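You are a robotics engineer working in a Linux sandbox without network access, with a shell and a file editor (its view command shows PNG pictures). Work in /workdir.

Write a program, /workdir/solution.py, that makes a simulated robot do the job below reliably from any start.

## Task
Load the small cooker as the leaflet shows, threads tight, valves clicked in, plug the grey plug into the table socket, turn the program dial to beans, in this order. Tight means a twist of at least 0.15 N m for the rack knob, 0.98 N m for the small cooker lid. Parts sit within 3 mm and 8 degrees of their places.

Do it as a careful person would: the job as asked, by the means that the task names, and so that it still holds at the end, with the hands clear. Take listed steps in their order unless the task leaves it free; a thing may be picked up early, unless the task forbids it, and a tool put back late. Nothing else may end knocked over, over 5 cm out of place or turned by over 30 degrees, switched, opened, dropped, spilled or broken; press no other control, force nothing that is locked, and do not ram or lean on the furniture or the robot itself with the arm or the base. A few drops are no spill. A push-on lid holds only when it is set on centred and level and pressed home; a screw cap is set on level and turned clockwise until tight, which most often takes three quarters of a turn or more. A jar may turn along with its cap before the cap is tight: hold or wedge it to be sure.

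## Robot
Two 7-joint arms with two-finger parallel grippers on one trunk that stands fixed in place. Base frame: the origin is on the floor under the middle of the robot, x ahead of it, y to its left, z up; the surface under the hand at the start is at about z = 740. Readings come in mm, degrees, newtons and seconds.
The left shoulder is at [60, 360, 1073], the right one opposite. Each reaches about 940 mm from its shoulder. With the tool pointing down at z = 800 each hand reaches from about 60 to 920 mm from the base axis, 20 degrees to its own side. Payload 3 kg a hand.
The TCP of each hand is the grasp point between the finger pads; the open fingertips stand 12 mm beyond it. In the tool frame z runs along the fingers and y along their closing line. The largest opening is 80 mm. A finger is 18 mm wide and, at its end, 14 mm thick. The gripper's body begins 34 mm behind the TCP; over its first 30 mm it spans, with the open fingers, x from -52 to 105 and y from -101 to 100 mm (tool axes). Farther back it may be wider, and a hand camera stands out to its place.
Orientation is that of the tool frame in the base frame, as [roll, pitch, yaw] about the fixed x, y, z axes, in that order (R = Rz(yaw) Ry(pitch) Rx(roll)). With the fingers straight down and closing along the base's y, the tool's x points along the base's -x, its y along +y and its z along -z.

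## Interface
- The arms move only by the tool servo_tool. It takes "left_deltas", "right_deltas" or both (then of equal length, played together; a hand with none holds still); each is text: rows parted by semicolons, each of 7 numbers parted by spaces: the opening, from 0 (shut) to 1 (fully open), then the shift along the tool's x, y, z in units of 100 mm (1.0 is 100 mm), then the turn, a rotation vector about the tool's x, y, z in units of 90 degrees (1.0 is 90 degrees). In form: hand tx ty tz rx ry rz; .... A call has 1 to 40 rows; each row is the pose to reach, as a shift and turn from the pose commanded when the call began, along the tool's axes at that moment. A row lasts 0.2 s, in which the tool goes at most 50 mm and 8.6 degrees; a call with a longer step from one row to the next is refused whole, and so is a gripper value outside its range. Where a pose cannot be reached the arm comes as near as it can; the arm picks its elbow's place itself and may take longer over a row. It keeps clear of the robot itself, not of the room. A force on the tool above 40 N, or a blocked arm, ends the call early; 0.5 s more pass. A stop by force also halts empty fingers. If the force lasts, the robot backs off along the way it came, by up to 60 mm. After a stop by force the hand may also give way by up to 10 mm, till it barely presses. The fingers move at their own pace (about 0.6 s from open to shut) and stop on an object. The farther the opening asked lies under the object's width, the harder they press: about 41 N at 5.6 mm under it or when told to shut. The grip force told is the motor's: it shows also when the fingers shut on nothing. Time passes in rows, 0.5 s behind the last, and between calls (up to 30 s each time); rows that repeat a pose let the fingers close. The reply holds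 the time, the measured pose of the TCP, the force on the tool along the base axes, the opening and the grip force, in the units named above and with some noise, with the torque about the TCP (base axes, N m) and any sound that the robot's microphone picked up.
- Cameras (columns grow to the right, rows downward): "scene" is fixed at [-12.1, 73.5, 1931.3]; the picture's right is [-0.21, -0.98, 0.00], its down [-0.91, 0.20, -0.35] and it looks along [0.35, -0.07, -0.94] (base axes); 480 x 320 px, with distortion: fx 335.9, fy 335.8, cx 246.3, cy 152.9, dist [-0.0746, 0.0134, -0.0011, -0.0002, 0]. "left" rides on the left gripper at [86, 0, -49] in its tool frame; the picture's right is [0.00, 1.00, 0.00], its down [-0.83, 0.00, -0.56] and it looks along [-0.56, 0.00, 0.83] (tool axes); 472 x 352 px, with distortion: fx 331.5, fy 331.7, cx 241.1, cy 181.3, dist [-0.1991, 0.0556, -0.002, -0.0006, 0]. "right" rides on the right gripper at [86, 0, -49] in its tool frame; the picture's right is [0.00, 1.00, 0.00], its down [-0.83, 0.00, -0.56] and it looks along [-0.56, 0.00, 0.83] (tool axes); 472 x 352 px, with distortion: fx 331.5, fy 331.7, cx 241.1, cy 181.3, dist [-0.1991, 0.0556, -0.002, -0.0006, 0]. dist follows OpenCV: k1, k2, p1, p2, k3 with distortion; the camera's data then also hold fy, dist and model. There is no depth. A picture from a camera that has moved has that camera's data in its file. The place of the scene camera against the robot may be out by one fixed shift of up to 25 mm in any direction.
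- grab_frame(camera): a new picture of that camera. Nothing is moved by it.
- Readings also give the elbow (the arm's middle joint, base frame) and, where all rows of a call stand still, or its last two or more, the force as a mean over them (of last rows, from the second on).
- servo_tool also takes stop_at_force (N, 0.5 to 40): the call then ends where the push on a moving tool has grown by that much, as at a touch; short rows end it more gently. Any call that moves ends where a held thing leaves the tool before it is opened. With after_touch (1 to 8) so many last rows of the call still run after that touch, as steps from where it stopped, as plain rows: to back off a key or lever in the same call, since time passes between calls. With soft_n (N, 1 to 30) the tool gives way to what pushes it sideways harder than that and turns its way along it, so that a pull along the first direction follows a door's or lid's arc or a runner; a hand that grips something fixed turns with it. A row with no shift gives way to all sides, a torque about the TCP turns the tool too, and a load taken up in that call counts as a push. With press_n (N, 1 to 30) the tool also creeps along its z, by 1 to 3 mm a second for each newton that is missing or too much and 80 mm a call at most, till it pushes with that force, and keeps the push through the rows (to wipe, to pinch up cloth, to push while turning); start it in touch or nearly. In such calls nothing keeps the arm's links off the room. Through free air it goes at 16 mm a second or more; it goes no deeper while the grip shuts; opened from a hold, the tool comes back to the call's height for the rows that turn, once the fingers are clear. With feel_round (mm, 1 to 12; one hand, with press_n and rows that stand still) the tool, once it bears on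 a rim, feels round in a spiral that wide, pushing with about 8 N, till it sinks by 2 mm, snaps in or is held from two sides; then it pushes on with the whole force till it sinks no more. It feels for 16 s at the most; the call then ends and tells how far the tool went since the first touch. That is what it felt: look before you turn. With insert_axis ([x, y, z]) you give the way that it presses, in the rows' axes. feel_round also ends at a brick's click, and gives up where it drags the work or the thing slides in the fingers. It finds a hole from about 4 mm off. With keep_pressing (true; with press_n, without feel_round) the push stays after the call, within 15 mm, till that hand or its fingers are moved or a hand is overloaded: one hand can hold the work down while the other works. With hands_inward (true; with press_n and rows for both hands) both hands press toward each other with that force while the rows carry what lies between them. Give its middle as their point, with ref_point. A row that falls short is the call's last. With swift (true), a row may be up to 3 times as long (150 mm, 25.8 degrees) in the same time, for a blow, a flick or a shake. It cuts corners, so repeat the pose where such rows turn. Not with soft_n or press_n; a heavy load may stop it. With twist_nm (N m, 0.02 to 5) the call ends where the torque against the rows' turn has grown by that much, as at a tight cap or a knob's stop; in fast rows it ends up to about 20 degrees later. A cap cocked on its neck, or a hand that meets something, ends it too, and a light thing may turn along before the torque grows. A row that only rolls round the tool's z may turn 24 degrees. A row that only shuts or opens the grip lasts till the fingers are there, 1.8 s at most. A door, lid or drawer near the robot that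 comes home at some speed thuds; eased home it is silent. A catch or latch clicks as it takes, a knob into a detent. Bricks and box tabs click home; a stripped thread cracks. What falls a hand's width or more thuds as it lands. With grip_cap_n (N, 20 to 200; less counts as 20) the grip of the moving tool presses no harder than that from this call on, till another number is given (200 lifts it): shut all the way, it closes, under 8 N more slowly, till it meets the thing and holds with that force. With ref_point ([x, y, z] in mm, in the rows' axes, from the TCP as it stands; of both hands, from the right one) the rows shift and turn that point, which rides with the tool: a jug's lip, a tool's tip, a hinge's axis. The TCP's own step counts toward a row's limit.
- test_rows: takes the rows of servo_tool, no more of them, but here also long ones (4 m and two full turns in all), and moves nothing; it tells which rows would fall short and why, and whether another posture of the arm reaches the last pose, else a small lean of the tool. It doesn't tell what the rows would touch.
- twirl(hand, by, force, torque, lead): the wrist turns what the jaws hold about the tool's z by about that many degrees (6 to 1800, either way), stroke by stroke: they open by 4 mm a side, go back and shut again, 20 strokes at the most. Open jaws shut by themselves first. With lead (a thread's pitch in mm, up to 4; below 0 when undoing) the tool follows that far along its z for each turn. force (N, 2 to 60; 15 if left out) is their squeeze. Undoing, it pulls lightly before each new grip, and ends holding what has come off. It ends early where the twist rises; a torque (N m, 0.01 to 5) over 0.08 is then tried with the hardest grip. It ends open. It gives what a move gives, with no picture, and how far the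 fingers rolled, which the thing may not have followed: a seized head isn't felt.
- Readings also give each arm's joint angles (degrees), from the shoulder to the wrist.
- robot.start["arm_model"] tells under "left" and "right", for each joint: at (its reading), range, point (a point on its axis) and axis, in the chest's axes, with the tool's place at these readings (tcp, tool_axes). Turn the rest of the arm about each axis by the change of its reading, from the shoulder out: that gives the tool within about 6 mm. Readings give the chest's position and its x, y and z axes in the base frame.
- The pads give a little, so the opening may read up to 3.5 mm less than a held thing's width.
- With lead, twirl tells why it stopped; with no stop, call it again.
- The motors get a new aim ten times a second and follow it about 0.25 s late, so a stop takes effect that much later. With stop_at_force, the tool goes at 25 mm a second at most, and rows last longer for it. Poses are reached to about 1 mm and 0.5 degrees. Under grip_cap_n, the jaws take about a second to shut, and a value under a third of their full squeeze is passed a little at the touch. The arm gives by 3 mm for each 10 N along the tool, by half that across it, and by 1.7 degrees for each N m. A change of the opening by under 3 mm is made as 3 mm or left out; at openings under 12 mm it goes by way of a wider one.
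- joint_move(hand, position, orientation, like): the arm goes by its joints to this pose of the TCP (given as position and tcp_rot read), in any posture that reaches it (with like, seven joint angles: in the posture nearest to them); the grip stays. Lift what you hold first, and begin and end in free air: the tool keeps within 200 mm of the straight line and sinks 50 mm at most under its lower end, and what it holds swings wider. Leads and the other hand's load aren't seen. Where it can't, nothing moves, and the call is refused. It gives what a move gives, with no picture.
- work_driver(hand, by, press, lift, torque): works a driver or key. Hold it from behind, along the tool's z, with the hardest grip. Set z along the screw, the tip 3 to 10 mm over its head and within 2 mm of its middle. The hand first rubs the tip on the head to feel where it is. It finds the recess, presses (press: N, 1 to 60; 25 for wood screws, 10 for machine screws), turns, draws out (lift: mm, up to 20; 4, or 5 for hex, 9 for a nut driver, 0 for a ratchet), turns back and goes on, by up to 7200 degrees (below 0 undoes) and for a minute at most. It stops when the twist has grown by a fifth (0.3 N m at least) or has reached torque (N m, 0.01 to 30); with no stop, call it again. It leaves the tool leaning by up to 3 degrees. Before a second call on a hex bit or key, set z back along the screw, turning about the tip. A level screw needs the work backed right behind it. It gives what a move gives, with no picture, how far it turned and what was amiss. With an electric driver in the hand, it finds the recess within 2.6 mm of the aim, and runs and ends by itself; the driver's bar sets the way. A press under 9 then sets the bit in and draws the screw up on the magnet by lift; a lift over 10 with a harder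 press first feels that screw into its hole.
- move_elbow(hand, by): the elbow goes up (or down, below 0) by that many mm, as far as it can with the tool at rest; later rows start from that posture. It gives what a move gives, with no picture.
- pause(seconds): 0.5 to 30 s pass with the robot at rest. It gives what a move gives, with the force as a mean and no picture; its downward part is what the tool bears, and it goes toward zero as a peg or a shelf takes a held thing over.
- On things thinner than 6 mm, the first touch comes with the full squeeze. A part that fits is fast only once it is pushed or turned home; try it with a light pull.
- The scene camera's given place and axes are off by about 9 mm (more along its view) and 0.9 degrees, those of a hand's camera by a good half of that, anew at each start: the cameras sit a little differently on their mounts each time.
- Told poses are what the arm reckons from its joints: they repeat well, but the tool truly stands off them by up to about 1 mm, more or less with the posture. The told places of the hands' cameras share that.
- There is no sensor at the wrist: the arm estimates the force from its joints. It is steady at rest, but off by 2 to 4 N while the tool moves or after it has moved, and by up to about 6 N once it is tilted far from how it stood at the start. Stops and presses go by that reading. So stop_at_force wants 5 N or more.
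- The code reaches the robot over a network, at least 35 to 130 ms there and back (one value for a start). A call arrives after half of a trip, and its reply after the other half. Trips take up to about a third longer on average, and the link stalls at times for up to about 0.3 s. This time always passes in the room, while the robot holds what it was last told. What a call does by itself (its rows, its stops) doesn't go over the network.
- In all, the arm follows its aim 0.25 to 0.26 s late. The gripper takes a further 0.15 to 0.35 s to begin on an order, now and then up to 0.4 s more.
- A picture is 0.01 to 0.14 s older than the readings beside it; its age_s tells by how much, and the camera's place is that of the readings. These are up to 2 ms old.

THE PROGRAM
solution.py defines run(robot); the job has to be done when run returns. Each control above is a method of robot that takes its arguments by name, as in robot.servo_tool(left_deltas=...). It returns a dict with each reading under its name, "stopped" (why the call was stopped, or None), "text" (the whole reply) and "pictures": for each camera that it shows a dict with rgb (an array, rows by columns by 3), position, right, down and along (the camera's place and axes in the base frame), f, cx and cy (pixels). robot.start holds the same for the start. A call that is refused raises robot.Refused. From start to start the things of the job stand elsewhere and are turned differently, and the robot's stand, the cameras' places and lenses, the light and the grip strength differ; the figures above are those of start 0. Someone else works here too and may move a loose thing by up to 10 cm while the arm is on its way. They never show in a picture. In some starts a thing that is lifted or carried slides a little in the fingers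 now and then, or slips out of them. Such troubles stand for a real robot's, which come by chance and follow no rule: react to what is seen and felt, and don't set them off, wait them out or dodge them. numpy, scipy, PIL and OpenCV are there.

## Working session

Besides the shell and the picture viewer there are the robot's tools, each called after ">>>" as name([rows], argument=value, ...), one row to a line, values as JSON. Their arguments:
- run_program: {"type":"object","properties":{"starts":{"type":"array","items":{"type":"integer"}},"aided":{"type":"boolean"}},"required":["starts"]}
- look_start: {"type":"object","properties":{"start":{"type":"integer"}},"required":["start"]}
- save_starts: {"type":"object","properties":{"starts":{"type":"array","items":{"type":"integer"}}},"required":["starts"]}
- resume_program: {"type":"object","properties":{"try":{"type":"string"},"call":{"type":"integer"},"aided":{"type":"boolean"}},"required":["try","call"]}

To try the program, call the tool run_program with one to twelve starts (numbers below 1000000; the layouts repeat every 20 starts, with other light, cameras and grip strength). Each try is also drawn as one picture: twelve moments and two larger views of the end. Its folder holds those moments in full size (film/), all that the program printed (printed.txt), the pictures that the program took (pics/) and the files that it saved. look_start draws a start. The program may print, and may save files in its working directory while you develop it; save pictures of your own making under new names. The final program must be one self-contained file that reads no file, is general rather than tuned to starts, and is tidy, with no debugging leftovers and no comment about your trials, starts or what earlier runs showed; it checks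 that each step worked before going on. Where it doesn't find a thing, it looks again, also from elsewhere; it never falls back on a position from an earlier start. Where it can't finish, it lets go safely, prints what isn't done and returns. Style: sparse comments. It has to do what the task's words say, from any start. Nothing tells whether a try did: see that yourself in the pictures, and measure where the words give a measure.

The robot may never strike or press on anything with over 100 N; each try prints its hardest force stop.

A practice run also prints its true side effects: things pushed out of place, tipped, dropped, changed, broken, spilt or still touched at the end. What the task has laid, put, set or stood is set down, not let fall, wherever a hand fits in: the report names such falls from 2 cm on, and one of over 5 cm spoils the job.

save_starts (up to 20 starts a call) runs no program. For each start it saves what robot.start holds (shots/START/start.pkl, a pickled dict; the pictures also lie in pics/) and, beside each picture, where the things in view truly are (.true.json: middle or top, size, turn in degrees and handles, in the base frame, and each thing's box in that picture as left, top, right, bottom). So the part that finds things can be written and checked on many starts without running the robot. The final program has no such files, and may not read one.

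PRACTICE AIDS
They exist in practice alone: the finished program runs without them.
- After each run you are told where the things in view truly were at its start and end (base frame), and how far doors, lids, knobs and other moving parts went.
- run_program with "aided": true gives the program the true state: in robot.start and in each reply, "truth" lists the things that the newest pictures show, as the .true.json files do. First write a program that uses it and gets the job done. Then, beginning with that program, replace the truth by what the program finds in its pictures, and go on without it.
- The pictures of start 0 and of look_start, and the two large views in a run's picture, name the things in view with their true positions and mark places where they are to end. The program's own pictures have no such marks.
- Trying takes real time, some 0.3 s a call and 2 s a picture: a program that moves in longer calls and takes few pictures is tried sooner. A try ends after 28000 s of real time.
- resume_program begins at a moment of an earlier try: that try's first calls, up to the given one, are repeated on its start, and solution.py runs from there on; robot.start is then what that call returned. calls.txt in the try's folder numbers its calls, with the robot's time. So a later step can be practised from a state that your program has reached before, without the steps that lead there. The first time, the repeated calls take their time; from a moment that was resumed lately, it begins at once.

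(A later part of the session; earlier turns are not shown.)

View /workdir/pics/scenes1.png

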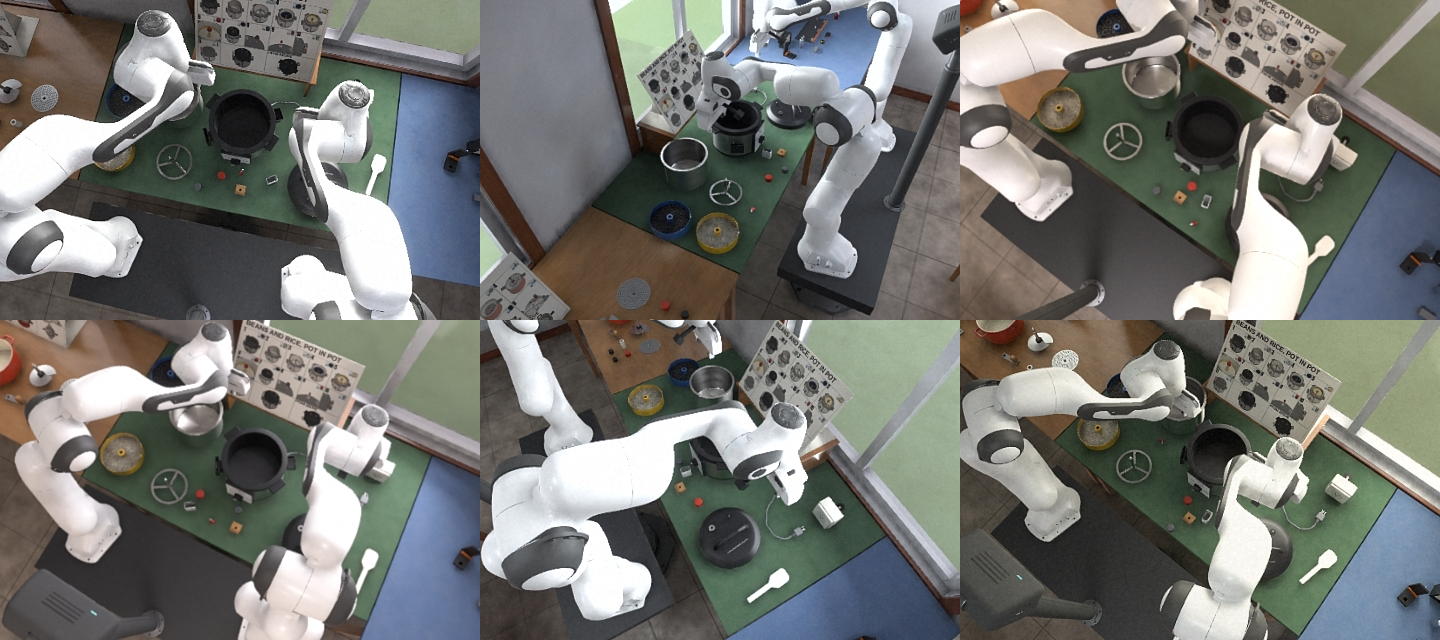

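```bash
mkdir -p /workdir/dev && cd /workdir && cat > dev/lib0.py <<'EOF'
import numpy as np, cv2, pickle, time
from scipy.spatial.transform import Rotation as Rot

CAM_P = np.array([86., 0, -49])
def Rz(a): return Rot.from_euler('z', a, degrees=True).as_matrix()
def Ry(a): return Rot.from_euler('y', a, degrees=True).as_matrix()
def Rx(a): return Rot.from_euler('x', a, degrees=True).as_matrix()
DOWN = np.diag([-1., 1, -1])
def down(yaw=0, pitch=0):
    return Rz(yaw) @ Ry(-pitch) @ DOWN

class Bot:
    def __init__(s, robot):
        s.r = robot; s.last = robot.start; s.n = 0
        s.grip = {h: robot.start[h + '_finger_gap'] / 80 for h in ('left', 'right')}
        s.grip = {h: min(1, g) for h, g in s.grip.items()}
    def call(s, name, **k):
        o = getattr(s.r, name)(**k)
        if 'left_position' in o: s.last = o
        return o
    def pose(s, h):
        return np.array(s.last[h + '_position'], float), Rot.from_euler('xyz', s.last[h + '_tcp_rot'], degrees=True).as_matrix()
    def state(s, h, tag=''):
        L = s.last
        print(tag, 't', L['time_s'], h, L[h + '_position'], L[h + '_tcp_rot'], 'F', L[h + '_contact_force'], 'M', L[h + '_moment'], 'gap', L[h + '_finger_gap'], L[h + '_gripper_force'], 'q', L[h + '_joint angles'], 'stop', L['stopped'])
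    def move(s, h, p=None, R=None, g=None, step=45, astep=8, hold=0, **k):
        p0, R0 = s.pose(h)
        p = p0 if p is None else np.array(p, float)
        R = R0 if R is None else R
        if g is not None: s.grip[h] = g
        d = R0.T @ (p - p0); w = Rot.from_matrix(R0.T @ R).as_rotvec(degrees=True)
        n = int(max(1, np.ceil(np.linalg.norm(d) / step), np.ceil(np.linalg.norm(w) / astep)))
        if n + hold > 40:
            f = 0.5
            s.move(h, p0 + f * (p - p0), R0 @ Rot.from_rotvec(w * f, degrees=True).as_matrix(), g, step, astep, 0, **k)
            if s.last['stopped']: return s.last
            return s.move(h, p, R, g, step, astep, hold, **k)
        fs = [(i + 1) / n for i in range(n)] + [1] * hold
        rows = ';'.join(' '.join('%.5f' % v for v in [s.grip[h], *(d * f / 100), *(w * f / 90)]) for f in fs)
        return s.call('servo_tool', **{h + '_deltas': rows}, **k)
    def snap(s, h, name=None):
        o = s.call('grab_frame', camera=h)
        pic = o['pictures'][h]
        if name:
            pickle.dump(dict(pic=pic, pose=s.pose(h) if h != 'scene' else None, truth=o.get('truth')), open(name + '.pkl', 'wb'))
            cv2.imwrite(name + '.png', pic['rgb'][..., ::-1])
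        return pic
    def look(s, h, target, dist, R, name=None):
        al = R @ np.array([-.5627, 0, .8266])
        p = np.array(target, float) - al * dist - R @ CAM_P
        s.move(h, p, R)
        return s.snap(h, name)
EOF
cat > dev/e1.py <<'EOF'
def run(robot):
    b = Bot(robot)
    R = down(0, 21)
    c = np.array([778, 26, 1033.]); up = np.array([.574, 0, .819])
    t=time.time()
    o = b.move('left', [450, 400, 1100]); print(o['text'], list(o['pictures']), time.time()-t)
    b.move('right', [500, -100, 1200], R); b.state('right')
    b.look('right', c, 380, R, 'leaf_all'); b.state('right')
    for j, v in enumerate([95, 0, -95]):
        for i, u in enumerate([-130, 0, 130][::1 if j % 2 == 0 else -1]):
            b.look('right', c + up * (v + 15) + [0, u, 0], 150, R, 'leaf_%d_%d' % (j, u)); b.state('right')
    print(b.last['text'])
EOF
cat dev/lib0.py dev/e1.py > solution.py
```

```text
(no output)
```

>>> run_program(starts=[0], aided=true)

```text
start 0: the program ran to its end; ended at 18 s after 22 calls; force stops 0; side effects: none; picture: runs/003_start0/film.png
truly, at the start (base frame, mm): small inner pot middle [577.0, 296.0, 810.0], turned -80.0 degrees; pan rack middle [324.0, 284.0, 796.0], turned -93.0 degrees; bean pan middle [578.0, 517.0, 761.0], turned -3.0 degrees; rice pan middle [304.0, 503.0, 761.0], turned -37.0 degrees; drip cup middle [307.0, 119.0, 761.0], turned -65.0 degrees; rice spoon middle [429.0, -496.0, 747.0], turned -98.0 degrees; rack knob middle [299.0, 43.0, 751.0], turned -166.0 degrees; small cooker lid middle [345.0, -289.0, 786.0], turned -54.0 degrees; steam valve middle [242.0, 111.0, 752.0], turned 151.0 degrees; grey plug middle [585.0, -394.0, 752.0], turned -90.0 degrees; table socket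 middle [692.0, -394.0, 787.0], turned -90.0 degrees; program dial middle [363.0, 26.0, 827.0], turned to 0.0 degrees (shut 0.0, open 210.0); leaflet middle [778.0, 26.0, 1033.0], turned -90.0 degrees; small cooker middle [488.0, 24.0, 832.0], turned -90.0 degrees; small cooker cord middle [577.0, -224.0, 748.0]
truly, at the end (base frame, mm): small inner pot middle [577.0, 296.0, 810.0], turned -80.0 degrees; pan rack middle [324.0, 284.0, 796.0], turned -93.0 degrees; bean pan middle [578.0, 517.0, 761.0], turned -3.0 degrees; rice pan middle [304.0, 503.0, 761.0], turned -37.0 degrees; drip cup middle [307.0, 119.0, 761.0], turned -65.0 degrees; rice spoon middle [429.0, -496.0, 747.0], turned -98.0 degrees; rack knob middle [299.0, 43.0, 751.0], turned -166.0 degrees; small cooker lid middle [345.0, -289.0, 786.0], turned -54.0 degrees; steam valve middle [242.0, 111.0, 752.0], turned 151.0 degrees; table socket middle [692.0, -394.0, 787.0], turned -90.0 degrees; program dial middle [363.0, 26.0, 827.0], turned to 0.0 degrees (shut 0.0, open 210.0); leaflet middle [778.0, 26.0, 1033.0], turned -90.0 degrees; small cooker middle [488.0, 24.0, 832.0], turned -90.0 degrees
truly, parts that move: program dial turns from 0 (shut) to 210 (open) degrees: 0 at the start, 0 to 0 on the way, 0 at the end
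55.7, 35.1] stop None
 t 4.3 right [563.4, 26.9, 1234.8] [-179.9, 20.9, -179.8] F [-0.9, -1.4, -0.4] M [0.24, -0.03, 0.04] gap 80.0 0.2 q [19.5, 3.7, 22.4, 95.3, -16.6, 66.2, 46.2] stop None
 t 6.4 right [815.7, -103.2, 1195.5] [179.8, 20.9, -179.7] F [-1.3, -1.2, -0.5] M [0.08, -0.03, -0.26] gap 80.0 0.1 q [13.0, 40.1, 14.1, 48.5, -17.3, 73.0, 24.2] stop None
 t 8.0 right [815.4, -59.7, 1192.9] [-179.8, 21.3, -180.0] F [-0.9, 0.0, -0.3] M [0.15, 0.04, -0.2] gap 80.0 0.0 q [21.0, 52.5, 9.3, 26.3, -16.6, 82.2, 25.0] stop None
 t 9.3 right [813.8, -56.0, 1193.3] [-179.9, 21.4, -180.0] F [-0.6, -1.0, -2.4] M [0.21, 0.05, -0.07] gap 80.0 0.1 q [21.6, 53.4, 8.9, 24.7, -16.5, 82.9, 25.0] stop None
 t 10.5 right [801.0, -12.5, 1175.5] [-179.8, 21.3, -180.0] F [-1.2, 0.0, -1.3] M [0.02, -0.12, -0.16] gap 80.0 0.1 q [25.8, 52.9, 5.2, 28.0, -14.5, 80.5, 28.4] stop None
 t 12.0 right [760.7, 25.8, 1116.4] [179.8, 21.0, -179.9] F [-0.4, -1.7, -0.9] M [0.2, 0.02, -0.07] gap 80.0 0.1 q [22.0, 38.8, 14.5, 61.9, -22.2, 63.3, 38.9] stop None
 t 13.5 right [761.6, -105.0, 1115.9] [179.9, 21.1, 179.8] F [-0.8, -2.7, 0.4] M [0.21, 0.14, 0.01] gap 80.0 0.1 q [10.0, 24.8, 14.2, 84.5, -17.2, 52.7, 30.2] stop None
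 t 15.1 right [706.8, -103.7, 1038.4] [-179.9, 21.1, 179.8] F [0.9, -0.7, -0.8] M [0.14, 0.07, -0.16] gap 80.0 0.1 q [10.5, 19.0, 13.3, 104.5, -19.8, 38.9, 36.1] stop None
 t 16.4 right [706.1, 25.7, 1037.9] [-179.8, 21.0, -179.7] F [0.0, -0.6, -0.4] M [0.28, 0.07, -0.04] gap 80.0 0.1 q [21.9, 30.2, 13.4, 86.9, -24.4, 48.1, 46.3] stop None
 t 17.9 right [705.8, 156.0, 1038.2] [-179.9, 20.7, -179.7] F [-0.1, -0.2, 0.8] M [0.17, 0.14, 0.02] gap 80.0 0.0 q [34.7, 50.2, 12.4, 52.8, -25.9, 63.8, 49.9] stop None
time_s: 17.9
left_position: [450.0, 399.2, 1099.9]
left_tcp_rot: [-180.0, 0.0, -179.9]
left_contact_force: [0.3, 0.4, 0.6]
left_moment: [0.08, 0.01, -0.24]
left_finger_gap: 80.0
left_gripper_force: 0.0
left_joint angles: [-4.1, -28.8, -1.5, 143.1, -0.8, 65.7, -5.0]
left_elbow: [-20.2, 356.0, 1389.8]
right_position: [705.8, 156.0, 1038.2]
right_tcp_rot: [-179.9, 20.7, -179.7]
right_contact_force: [-0.1, -0.2, 0.8]
right_moment: [0.17, 0.14, 0.02]
right_finger_gap: 80.0
right_gripper_force: 0.0
right_joint angles: [34.7, 50.2, 12.4, 52.8, -25.9, 63.8, 49.9]
right_elbow: [292.0, -178.1, 1213.0]
right joints allow a turn about the tool's z of: [70.0, -260.0]
chest position: [-0.1, -0.2, 1073.2]
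chest axes: [[1.0, 0.0, 0.0001], [0.0, 1.0, 0.0003], [-0.0001, -0.0003, 1.0]]
```

```bash
cd /workdir; ls -R runs/003_start0; head -30 runs/003_start0/printed.txt; cat runs/003_start0/calls.txt | head; python3 -c "
from PIL import Image
im=Image.open('runs/003_start0/leaf_all.png').rotate(180).resize((472*3,352*3),Image.LANCZOS); im.save('pics/a.png')"
```

```text
runs/003_start0:
calls.txt
film
film.png
leaf_0_-130.pkl
leaf_0_-130.png
leaf_0_0.pkl
leaf_0_0.png
leaf_0_130.pkl
leaf_0_130.png
leaf_1_-130.pkl
leaf_1_-130.png
leaf_1_0.pkl
leaf_1_0.png
leaf_1_130.pkl
leaf_1_130.png
leaf_2_-130.pkl
leaf_2_-130.png
leaf_2_0.pkl
leaf_2_0.png
leaf_2_130.pkl
leaf_2_130.png
leaf_all.pkl
leaf_all.png
pics
printed.txt
solution.py

runs/003_start0/film:
00_0s.png
01_0s.png
02_6s.png
03_6s.png
04_6s.png
05_12s.png
06_12s.png
07_18s.png
08_18s.png
09_18s.png
10_18s.png
11_18s.png

runs/003_start0/pics:
000_left.json
000_left.png
000_right.json
000_right.png
000_scene.json
000_scene.png
004_right.json
004_right.png
007_right.json
007_right.png
009_right.json
009_right.png
011_right.json
011_right.png
013_right.json
013_right.png
016_right.json
016_right.png
018_right.json
018_right.png
020_right.json
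020_right.png
022_right.json
022_right.png
025_right.json
025_right.png
time_s: 1.2
left_position: [450.5, 399.5, 1099.5]
left_tcp_rot: [-179.8, 0.2, -179.9]
left_contact_force: [0.6, 1.1, 0.6]
left_moment: [-0.04, 0.14, -0.13]
left_finger_gap: 80.0
left_gripper_force: 0.1
left_joint angles: [-4.1, -28.9, -1.6, 143.2, -0.7, 65.5, -5.1]
left_elbow: [-20.1, 357.0, 1390.1]
right_position: [653.1, -198.1, 1149.1]
right_tcp_rot: [180.0, 0.0, 180.0]
right_contact_force: [0.8, 0.5, -1.0]
right_moment: [-0.01, 0.07, -0.2]
right_finger_gap: 80.0
right_gripper_force: 0.0
right_joint angles: [10.9, 9.6, 4.8, 94.7, -0.8, 75.8, 15.8]
right_elbow: [189.8, -328.0, 1370.9]
left joints allow a turn about the tool's z of: [260.0, -180.0]
chest position: [0.3, -0.0, 1073.2]
chest axes: [[1.0, 0.0001, -0.0003], [-0.0001, 1.0, 0.0], [0.0003, 0.0, 1.0]] [] 1.2187371253967285
 t 2.8 right [499.1, -100.7, 1199.9] [179.8, 20.9, 179.7] F [-0.1, -0.9, 0.9] M [0.16, 0.23, -0.15] gap 80.0 0.0 q [17.6, -20.3, 14.3, 126.2, -7.1, 55.7, 35.1] stop None
 t 4.3 right [563.4, 26.9, 1234.8] [-179.9, 20.9, -179.8] F [-0.9, -1.4, -0.4] M [0.24, -0.03, 0.04] gap 80.0 0.2 q [19.5, 3.7, 22.4, 95.3, -16.6, 66.2, 46.2] stop None
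 t 6.4 right [815.7, -103.2, 1195.5] [179.8, 20.9, -179.7] F [-1.3, -1.2, -0.5] M [0.08, -0.03, -0.26] gap 80.0 0.1 q [13.0, 40.1, 14.1, 48.5, -17.3, 73.0, 24.2] stop None
 t 8.0 right [815.4, -59.7, 1192.9] [-179.8, 21.3, -180.0] F [-0.9, 0.0, -0.3] M [0.15, 0.04, -0.2] gap 80.0 0.0 q [21.0, 52.5, 9.3, 26.3, -16.6, 82.2, 25.0] stop None
 t 9.3 right [813.8, -56.0, 1193.3] [-179.9, 21.4, -180.0] F [-0.6, -1.0, -2.4] M [0.21, 0.05, -0.07] gap 80.0 0.1 q [21.6, 53.4, 8.9, 24.7, -16.5, 82.9, 25.0] stop None
 t 10.5 right [801.0, -12.5, 1175.5] [-179.8, 21.3, -180.0] F [-1.2, 0.0, -1.3] M [0.02, -0.12, -0.16] gap 80.0 0.1 q [25.8, 52.9, 5.2, 28.0, -14.5, 80.5, 28.4] stop None
 t 12.0 right [760.7, 25.8, 1116.4] [179.8, 21.0, -179.9] F [-0.4, -1.7, -0.9] M [0.2, 0.02, -0.07] gap 80.0 0.1 q [22.0, 38.8, 14.5, 61.9, -22.2, 63.3, 38.9] stop None
 t 13.5 right [761.6, -105.0, 1115.9] [179.9, 21.1, 179.8] F [-0.8, -2.7, 0.4] M [0.21, 0.14, 0.01] gap 80.0 0.1 q [10.0, 24.8, 14.2, 84.5, -17.2, 52.7, 30.2] stop None
 t 15.1 right [706.8, -103.7, 1038.4] [-179.9, 21.1, 179.8] F [0.9, -0.7, -0.8] M [0.14, 0.07, -0.16] gap 80.0 0.1 q [10.5, 19.0, 13.3, 104.5, -19.8, 38.9, 36.1] stop None
 t 16.4 right [706.1, 25.7, 1037.9] [-179.8, 21.0, -179.7] F [0.0, -0.6, -0.4] M [0.28, 0.07, -0.04] gap 80.0 0.1 q [21.9, 30.2, 13.4, 86.9, -24.4, 48.1, 46.3] stop None
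1 1.2 s servo_tool
2 2.8 s servo_tool
3 4.3 s servo_tool
4 4.4 s grab_frame
5 6.4 s servo_tool
6 6.5 s grab_frame
7 8.0 s servo_tool
8 8.1 s grab_frame
9 9.3 s servo_tool
10 9.4 s grab_frame
```

View /workdir/pics/a.png

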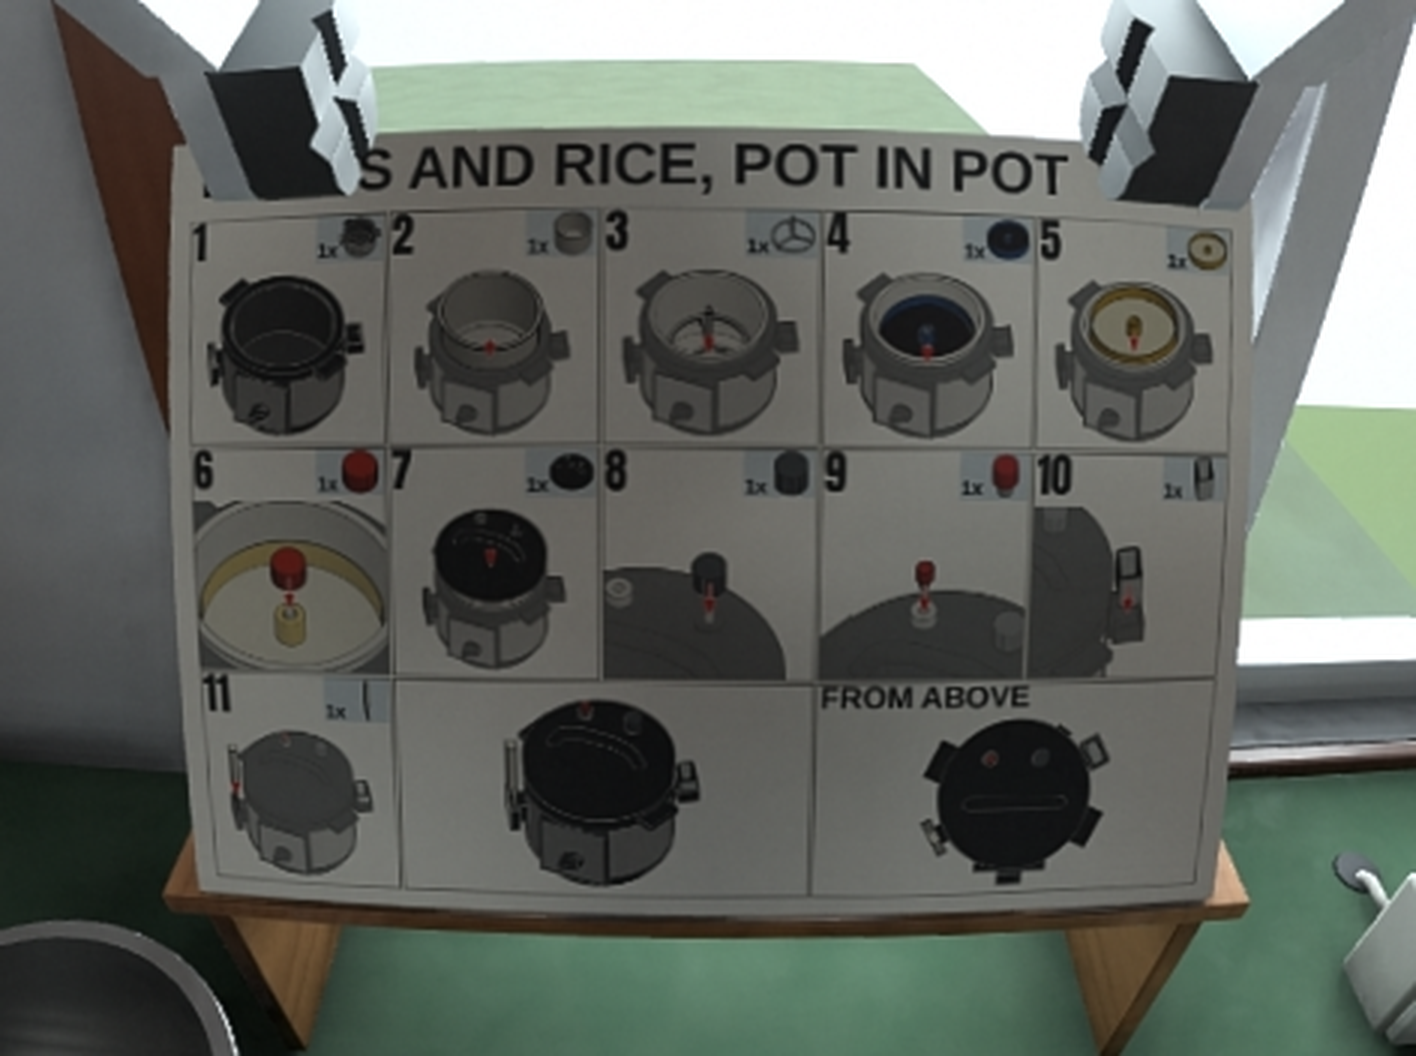

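```bash
cd /workdir; cat > dev/mont.py <<'EOF'
import sys, numpy as np
from PIL import Image, ImageDraw
# usage: mont.py out cols scale rot gamma files...
out, cols, sc, rot, gam = sys.argv[1], int(sys.argv[2]), float(sys.argv[3]), int(sys.argv[4]), float(sys.argv[5])
fs = sys.argv[6:]
ims = []
for f in fs:
    im = Image.open(f).convert('RGB').rotate(rot, expand=True)
    im = im.resize((int(im.width * sc), int(im.height * sc)), Image.LANCZOS)
    if gam != 1: im = Image.fromarray((255 * (np.asarray(im) / 255.) ** gam).astype(np.uint8))
    ImageDraw.Draw(im).text((3, 3), '/'.join(f.split('/')[-2:])[-40:], fill=(255, 0, 255))
    ims.append(im)
w = max(i.width for i in ims); h = max(i.height for i in ims)
W = Image.new('RGB', (w * cols, h * ((len(ims) + cols - 1) // cols)))
for k, im in enumerate(ims): W.paste(im, (w * (k % cols), h * (k // cols)))
W.save(out)
EOF
r=runs/003_start0; python3 dev/mont.py pics/a.png 2 2 180 0.6 $r/leaf_2_130.png $r/leaf_2_0.png $r/leaf_2_-130.png $r/leaf_1_-130.png;  python3 dev/mont.py pics/b.png 2 2 180 0.6 $r/leaf_1_0.png $r/leaf_1_130.png $r/leaf_0_-130.png $r/leaf_0_0.png
```

```text
(no output)
```

View /workdir/pics/a.png

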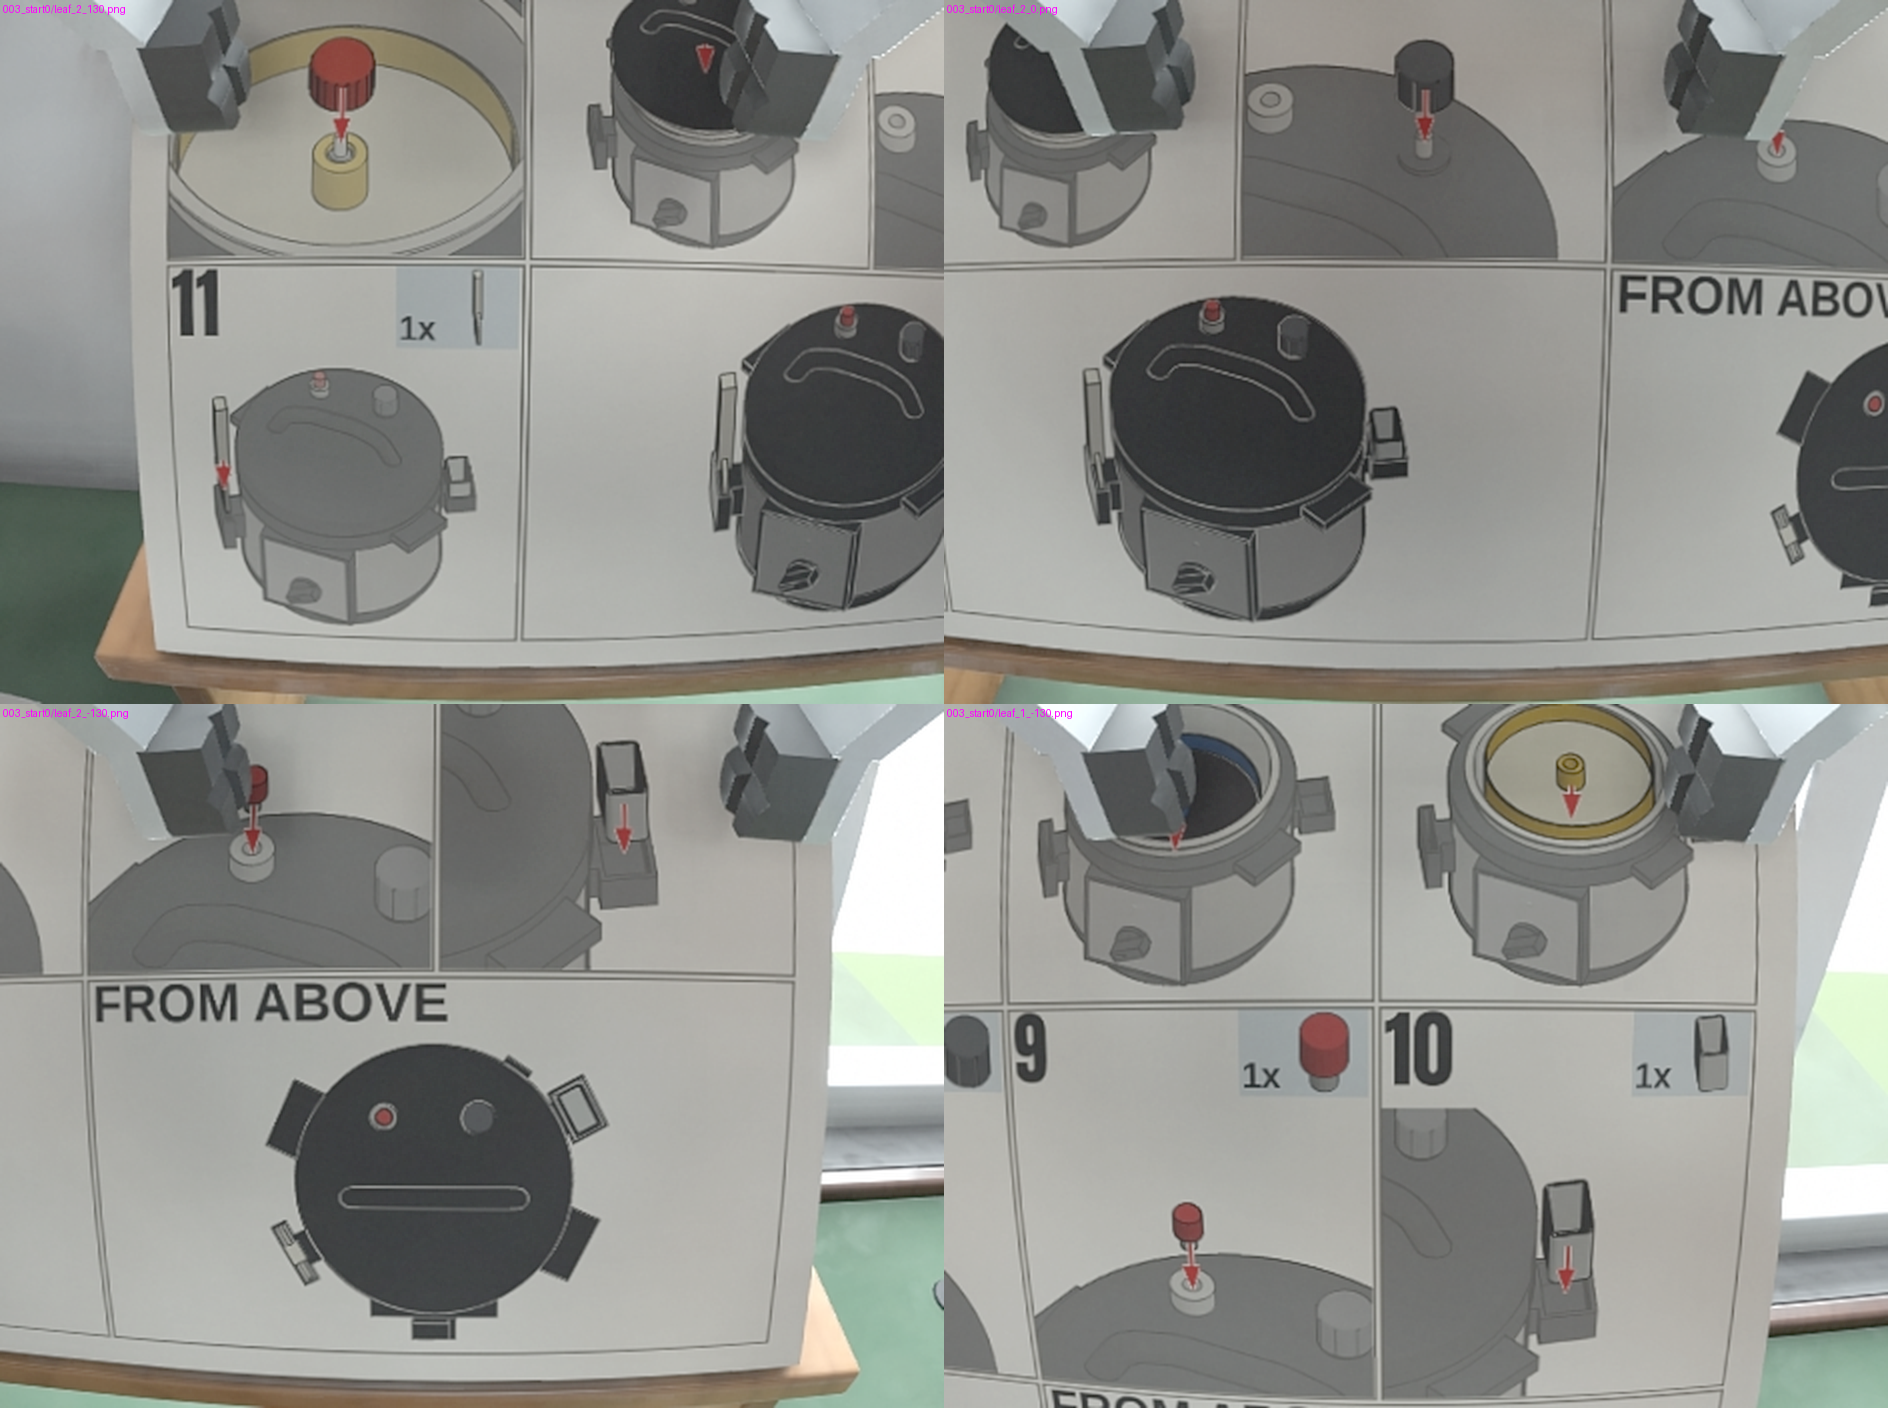

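View /workdir/pics/b.png

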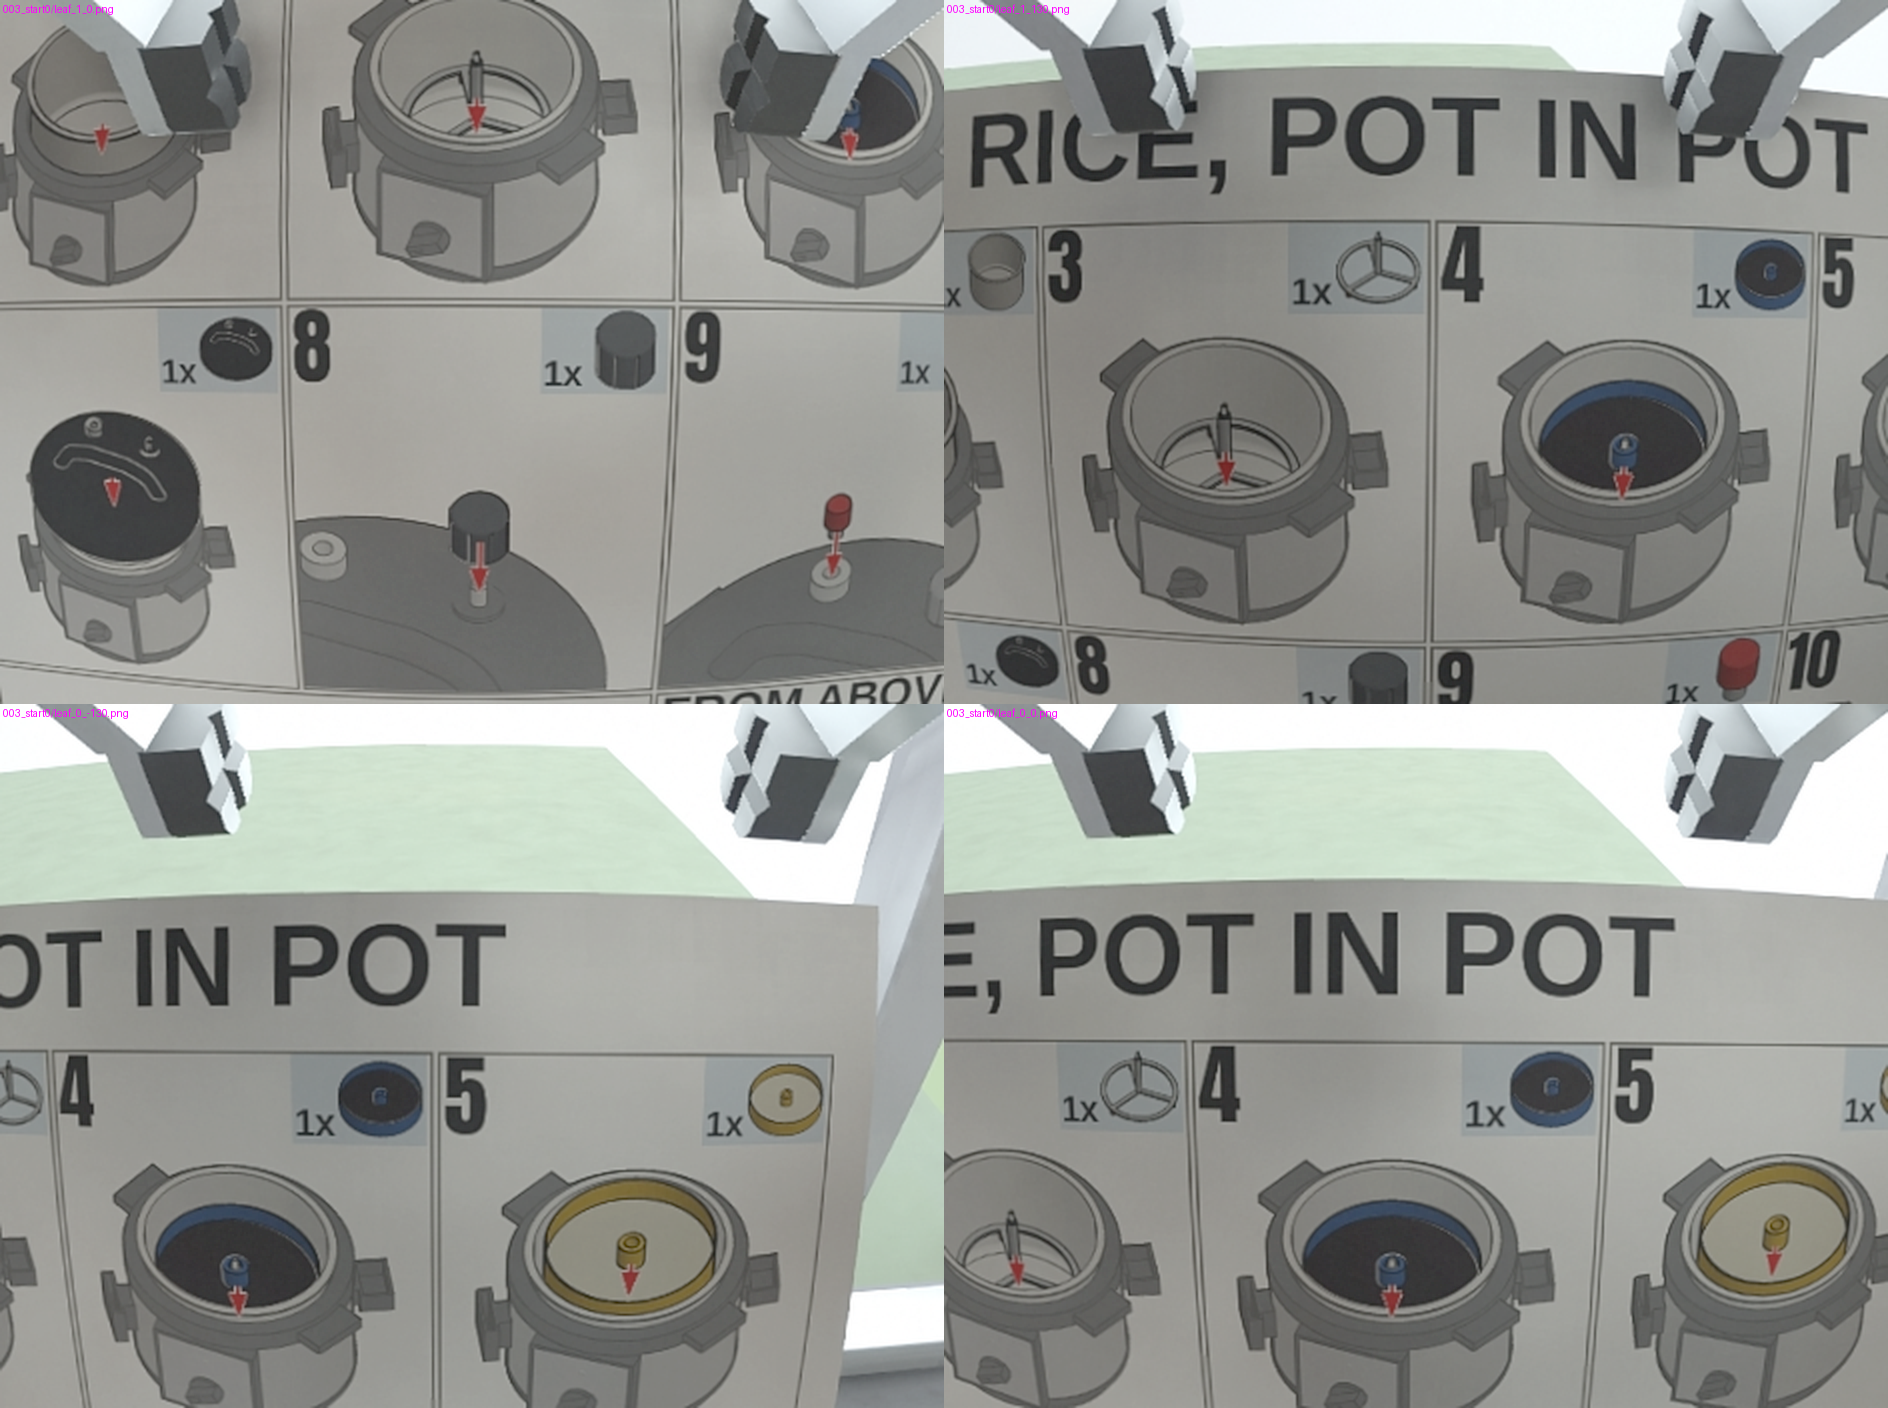

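```bash
cd /workdir; cat > dev/e2.py <<'EOF'
def run(robot):
    b = Bot(robot)
    print([ (t['name'],t['centre']) for t in robot.start['truth']] if isinstance(robot.start['truth'],list) else robot.start['truth'])
    b.move('right', [450, -400, 1100])
    L='left'
    def look(h,t,d,yaw,pitch,name):
        b.look(h,t,d,down(yaw,pitch),name); b.state(h,name)
    look(L,[577,296,810],330,0,-34,'pot_top')
    look(L,[578,517,770],220,0,-34,'bean_top')
    look(L,[578,517,770],200,30,10,'bean_side')
    look(L,[304,503,770],230,90,-10,'rice_a')
    b.move(L,[450,400,1050],down(0))
    look(L,[324,284,800],280,0,-34,'rack_top')
    look(L,[324,284,800],220,-90,10,'rack_side')
    look(L,[290,90,750],260,-45,-34,'small_top')
    look(L,[290,70,750],170,-90,0,'small_a')
    look(L,[290,70,750],150,-90,20,'small_b')
    b.move(L,[400,200,1100],down(-45))
    look(L,[488,24,900],330,0,-34,'cooker_top')
    look(L,[488,24,900],300,-60,0,'cooker_a')
    b.move(L,[400,200,1100],down(-45))
    look(L,[380,26,840],200,-20,20,'dial_a')
    b.move(L,[450,400,1100],down(0))
    R='right'
    look(R,[345,-289,800],300,0,-34,'lid_top')
    look(R,[345,-289,800],250,70,10,'lid_side')
    look(R,[429,-496,750],240,0,-34,'spoon_top')
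    look(R,[429,-496,750],200,-70,10,'spoon_side')
    b.move(R,[550,-400,1000],down(0))
    look(R,[620,-394,760],220,0,-34,'plug_top')
    look(R,[650,-394,770],180,0,25,'plug_side')
    b.move(R,[550,-400,1000],down(0))
    look(R,[520,-90,880],250,60,0,'cooker_b')
    b.move(R,[450,-300,1100],down(0))
EOF
cat dev/lib0.py dev/e2.py > solution.py
```

```text
(no output)
```

>>> run_program(starts=[0], aided=true)

```text
start 0: the program ran to its end; ended at 67 s after 46 calls; force stops 2, the hardest at 49 N; side effects: none; picture: runs/004_start0/film.png
truly, at the start (base frame, mm): small inner pot middle [577.0, 296.0, 810.0], turned -80.0 degrees; pan rack middle [324.0, 284.0, 796.0], turned -93.0 degrees; bean pan middle [578.0, 517.0, 761.0], turned -3.0 degrees; rice pan middle [304.0, 503.0, 761.0], turned -37.0 degrees; drip cup middle [307.0, 119.0, 761.0], turned -65.0 degrees; rice spoon middle [429.0, -496.0, 747.0], turned -98.0 degrees; rack knob middle [299.0, 43.0, 751.0], turned -166.0 degrees; small cooker lid middle [345.0, -289.0, 786.0], turned -54.0 degrees; steam valve middle [242.0, 111.0, 752.0], turned 151.0 degrees; grey plug middle [585.0, -394.0, 752.0], turned -90.0 degrees; table socket middle [692.0, -394.0, 787.0], turned -90.0 degrees; program dial middle [363.0, 26.0, 827.0], turned to 0.0 degrees (shut 0.0, open 210.0); leaflet middle [778.0, 26.0, 1033.0], turned -90.0 degrees; small cooker middle [488.0, 24.0, 832.0], turned -90.0 degrees; small cooker cord middle [577.0, -224.0, 748.0]
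truly, at the end (base frame, mm): small inner pot middle [577.0, 296.0, 810.0], turned -80.0 degrees; pan rack middle [324.0, 284.0, 796.0], turned -93.0 degrees; bean pan middle [578.0, 517.0, 761.0], turned -3.0 degrees; rice pan middle [304.0, 503.0, 761.0], turned -37.0 degrees; drip cup middle [307.0, 119.0, 761.0], turned -65.0 degrees; rice spoon middle [429.0, -496.0, 747.0], turned -98.0 degrees; rack knob middle [299.0, 43.0, 751.0], turned -166.0 degrees; small cooker lid middle [345.0, -289.0, 786.0], turned -54.0 degrees; float valve middle [430.0, 234.0, 747.0], turned -134.0 degrees; grey plug middle [585.0, -394.0, 752.0], turned -90.0 degrees; table socket middle [692.0, -394.0, 787.0], turned -90.0 degrees; program dial middle [363.0, 26.0, 827.0], turned to 0.0 degrees (shut 0.0, open 210.0); small cooker cord middle [577.0, -224.0, 748.0]; small cooker middle [488.0, 24.0, 832.0], turned -90.0 degrees
truly, parts that move: program dial turns from 0 (shut) to 210 (open) degrees: 0 at the start, 0 to 0 on the way, 0 at the end
.6, 100.4, -39.5] stop None
small_a t 24.2 left [314.6, 70.9, 898.9] [179.8, -18.5, 118.8] F [-0.7, -0.2, -0.4] M [-0.01, -0.09, -0.2] gap 80.0 0.1 q [-39.2, -65.0, 88.7, 140.8, 56.6, 81.7, -55.0] stop stopped in row 5 (left hand): the force on the tool passed its limit at 49 N (the readings are from after the stop); the commanded pose is now the measured one
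small_b t 25.7 left [315.2, 77.1, 890.3] [178.5, -6.0, 110.3] F [-1.2, 2.9, 0.6] M [-0.25, -0.08, -0.15] gap 80.0 0.0 q [-31.8, -64.2, 87.4, 150.2, 67.8, 69.9, -67.1] stop stopped in row 4 (left hand): the force on the tool passed its limit at 44 N (the readings are from after the stop); the commanded pose is now the measured one
cooker_top t 29.7 left [530.8, 23.8, 1139.8] [179.2, -33.9, -179.6] F [0.1, 2.7, 0.5] M [0.02, 0.07, 0.02] gap 80.0 0.0 q [-106.3, -50.9, 99.2, 68.0, 54.4, 130.7, 8.3] stop None
cooker_a t 32.4 left [447.0, 95.3, 1099.0] [-179.8, 0.3, 120.3] F [1.0, 1.0, 0.7] M [0.02, 0.1, -0.01] gap 80.0 0.0 q [-49.2, -51.4, 66.0, 127.1, 46.4, 83.0, -61.7] stop None
dial_a t 35.7 left [320.2, 49.3, 938.6] [179.7, 20.1, 160.2] F [0.4, 0.4, -0.2] M [-0.08, 0.22, -0.12] gap 80.0 0.2 q [-19.0, -80.9, 83.9, 157.2, 86.6, 64.6, -17.4] stop None
lid_top t 41.6 right [386.6, -290.4, 1011.6] [-180.0, -33.9, 179.9] F [-0.2, -2.5, -0.3] M [0.11, 0.16, -0.22] gap 80.0 0.1 q [7.5, -11.4, 1.5, 138.6, 5.3, 86.3, 7.0] stop None
lid_side t 46.0 right [317.1, -365.2, 945.8] [-180.0, 10.0, -109.6] F [-0.4, -2.7, -0.6] M [0.33, 0.11, -0.26] gap 80.0 0.1 q [-59.3, -80.6, 62.2, 173.8, 69.7, 89.3, -124.7] stop None
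spoon_top t 49.7 right [470.9, -495.9, 901.3] [180.0, -34.0, 179.6] F [-2.6, -3.6, -0.2] M [0.25, -0.04, -0.31] gap 80.0 0.0 q [-119.9, -81.2, 90.8, 120.1, 53.3, 102.3, -61.1] stop None
spoon_side t 52.8 right [413.5, -452.3, 859.5] [-179.9, 10.0, 110.0] F [1.1, -1.0, 0.2] M [0.05, 0.12, -0.18] gap 80.0 0.1 q [-85.4, -82.3, 94.5, 158.0, 89.9, 71.2, 7.2] stop None
plug_top t 57.9 right [662.6, -393.2, 891.0] [179.9, -34.2, -180.0] F [-1.4, -2.9, 1.4] M [0.3, -0.15, -0.44] gap 80.0 0.1 q [-139.5, -74.8, 104.0, 74.3, 53.8, 110.7, -32.3] stop None
plug_side t 60.2 right [594.5, -394.5, 854.2] [-180.0, 25.1, -179.8] F [0.4, 0.9, -0.8] M [0.09, 0.11, -0.17] gap 80.0 0.1 q [-100.2, -70.8, 101.7, 136.3, 109.2, 55.4, -65.5] stop None
cooker_b t 64.1 right [492.6, -136.5, 1039.2] [179.9, 0.1, -119.8] F [-0.1, -2.2, -0.1] M [0.28, 0.02, -0.04] gap 80.0 0.1 q [-65.1, -63.7, 73.9, 127.8, 59.8, 85.8, -75.7] stop None
```

```bash
cd /workdir; r=runs/004_start0; head -12 $r/printed.txt | cut -c1-900; python3 dev/mont.py pics/a.png 2 2 180 0.8 $r/pot_top.png $r/bean_top.png $r/bean_side.png $r/rice_a.png;  python3 dev/mont.py pics/b.png 2 2 180 0.8 $r/rack_top.png $r/rack_side.png $r/small_top.png $r/small_b.png
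```

```text
[('small inner pot', [577.0, 296.0, 810.0]), ('pan rack', [324.0, 284.0, 796.0]), ('bean pan', [578.0, 517.0, 761.0]), ('rice pan', [304.0, 503.0, 761.0]), ('drip cup', [307.0, 119.0, 761.0]), ('rice spoon', [429.0, -496.0, 747.0]), ('rack knob', [299.0, 43.0, 751.0]), ('small cooker lid', [345.0, -289.0, 786.0]), ('steam valve', [242.0, 111.0, 752.0]), ('grey plug', [585.0, -394.0, 752.0]), ('table socket', [692.0, -394.0, 787.0]), ('program dial', [363.0, 26.0, 827.0]), ('leaflet', [778.0, 26.0, 1033.0]), ('small cooker', [488.0, 24.0, 832.0]), ('small cooker cord', [577.0, -224.0, 748.0])]
pot_top t 4.4 left [619.0, 295.1, 1052.1] [-180.0, -33.9, -180.0] F [-0.6, -0.2, 0.5] M [0.29, -0.08, -0.21] gap 80.0 0.0 q [1.2, 26.6, 5.3, 82.5, 1.4, 104.8, 6.6] stop None
bean_top t 6.3 left [621.5, 518.4, 900.2] [-179.8, -34.1, -180.0] F [1.6, 1.1, 2.8] M [0.11, -0.1, -0.07] gap 80.0 0.0 q [-11.3, 38.1, -2.5, 86.6, -5.9, 88.6, -11.7] stop None
bean_side t 8.5 left [537.0, 493.3, 879.9] [179.9, 10.3, -149.9] F [-0.1, 0.4, 1.2] M [0.15, -0.02, -0.08] gap 80.0 0.0 q [-8.1, 8.2, -7.4, 145.0, -5.6, 17.0, 19.9] stop None
rice_a t 11.0 left [304.3, 485.9, 917.8] [179.8, -10.1, -90.1] F [-0.4, 0.6, 0.8] M [0.09, -0.06, -0.1] gap 80.0 0.0 q [-21.3, -31.6, -12.1, 173.7, 3.2, 42.7, 56.0] stop None
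rack_top t 15.8 left [366.2, 284.5, 990.3] [179.6, -33.6, -179.8] F [1.3, 1.0, 1.9] M [0.23, 0.18, -0.1] gap 80.0 0.0 q [12.4, -12.9, -1.9, 143.7, 5.2, 82.4, 8.5] stop None
rack_side t 20.2 left [324.1, 343.8, 923.3] [-179.6, 10.1, 89.9] F [0.5, 1.7, 1.3] M [-0.04, 0.01, -0.09] gap 80.0 0.1 q [-44.1, -54.0, 54.0, 173.7, 59.1, 64.7, -132.4] stop None
small_top t 22.6 left [321.0, 59.7, 922.8] [179.8, -33.8, 135.3] F [2.4, 2.7, 0.9] M [-0.09, 0.3, 0.13] gap 80.0 0.0 q [-52.6, -64.3, 91.1, 126.3, 47.6, 100.4, -39.5] stop None
small_a t 24.2 left [314.6, 70.9, 898.9] [179.8, -18.5, 118.8] F [-0.7, -0.2, -0.4] M [-0.01, -0.09, -0.2] gap 80.0 0.1 q [-39.2, -65.0, 88.7, 140.8, 56.6, 81.7, -55.0] stop stopped in row 5 (left hand): the force on the tool passed its limit at 49 N (the readings are from after the stop); the commanded pose is now the measured one
small_b t 25.7 left [315.2, 77.1, 890.3] [178.5, -6.0, 110.3] F [-1.2, 2.9, 0.6] M [-0.25, -0.08, -0.15] gap 80.0 0.0 q [-31.8, -64.2, 87.4, 150.2, 67.8, 69.9, -67.1] stop stopped in row 4 (left hand): the force on the tool passed its limit at 44 N (the readings are from after the stop); the commanded pose is now the measured one
cooker_top t 29.7 left [530.8, 23.8, 1139.8] [179.2, -33.9, -179.6] F [0.1, 2.7, 0.5] M [0.02, 0.07, 0.02] gap 80.0 0.0 q [-106.3, -50.9, 99.2, 68.0, 54.4, 130.7, 8.3] stop None
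cooker_a t 32.4 left [447.0, 95.3, 1099.0] [-179.8, 0.3, 120.3] F [1.0, 1.0, 0.7] M [0.02, 0.1, -0.01] gap 80.0 0.0 q [-49.2, -51.4, 66.0, 127.1, 46.4, 83.0, -61.7] stop None
```

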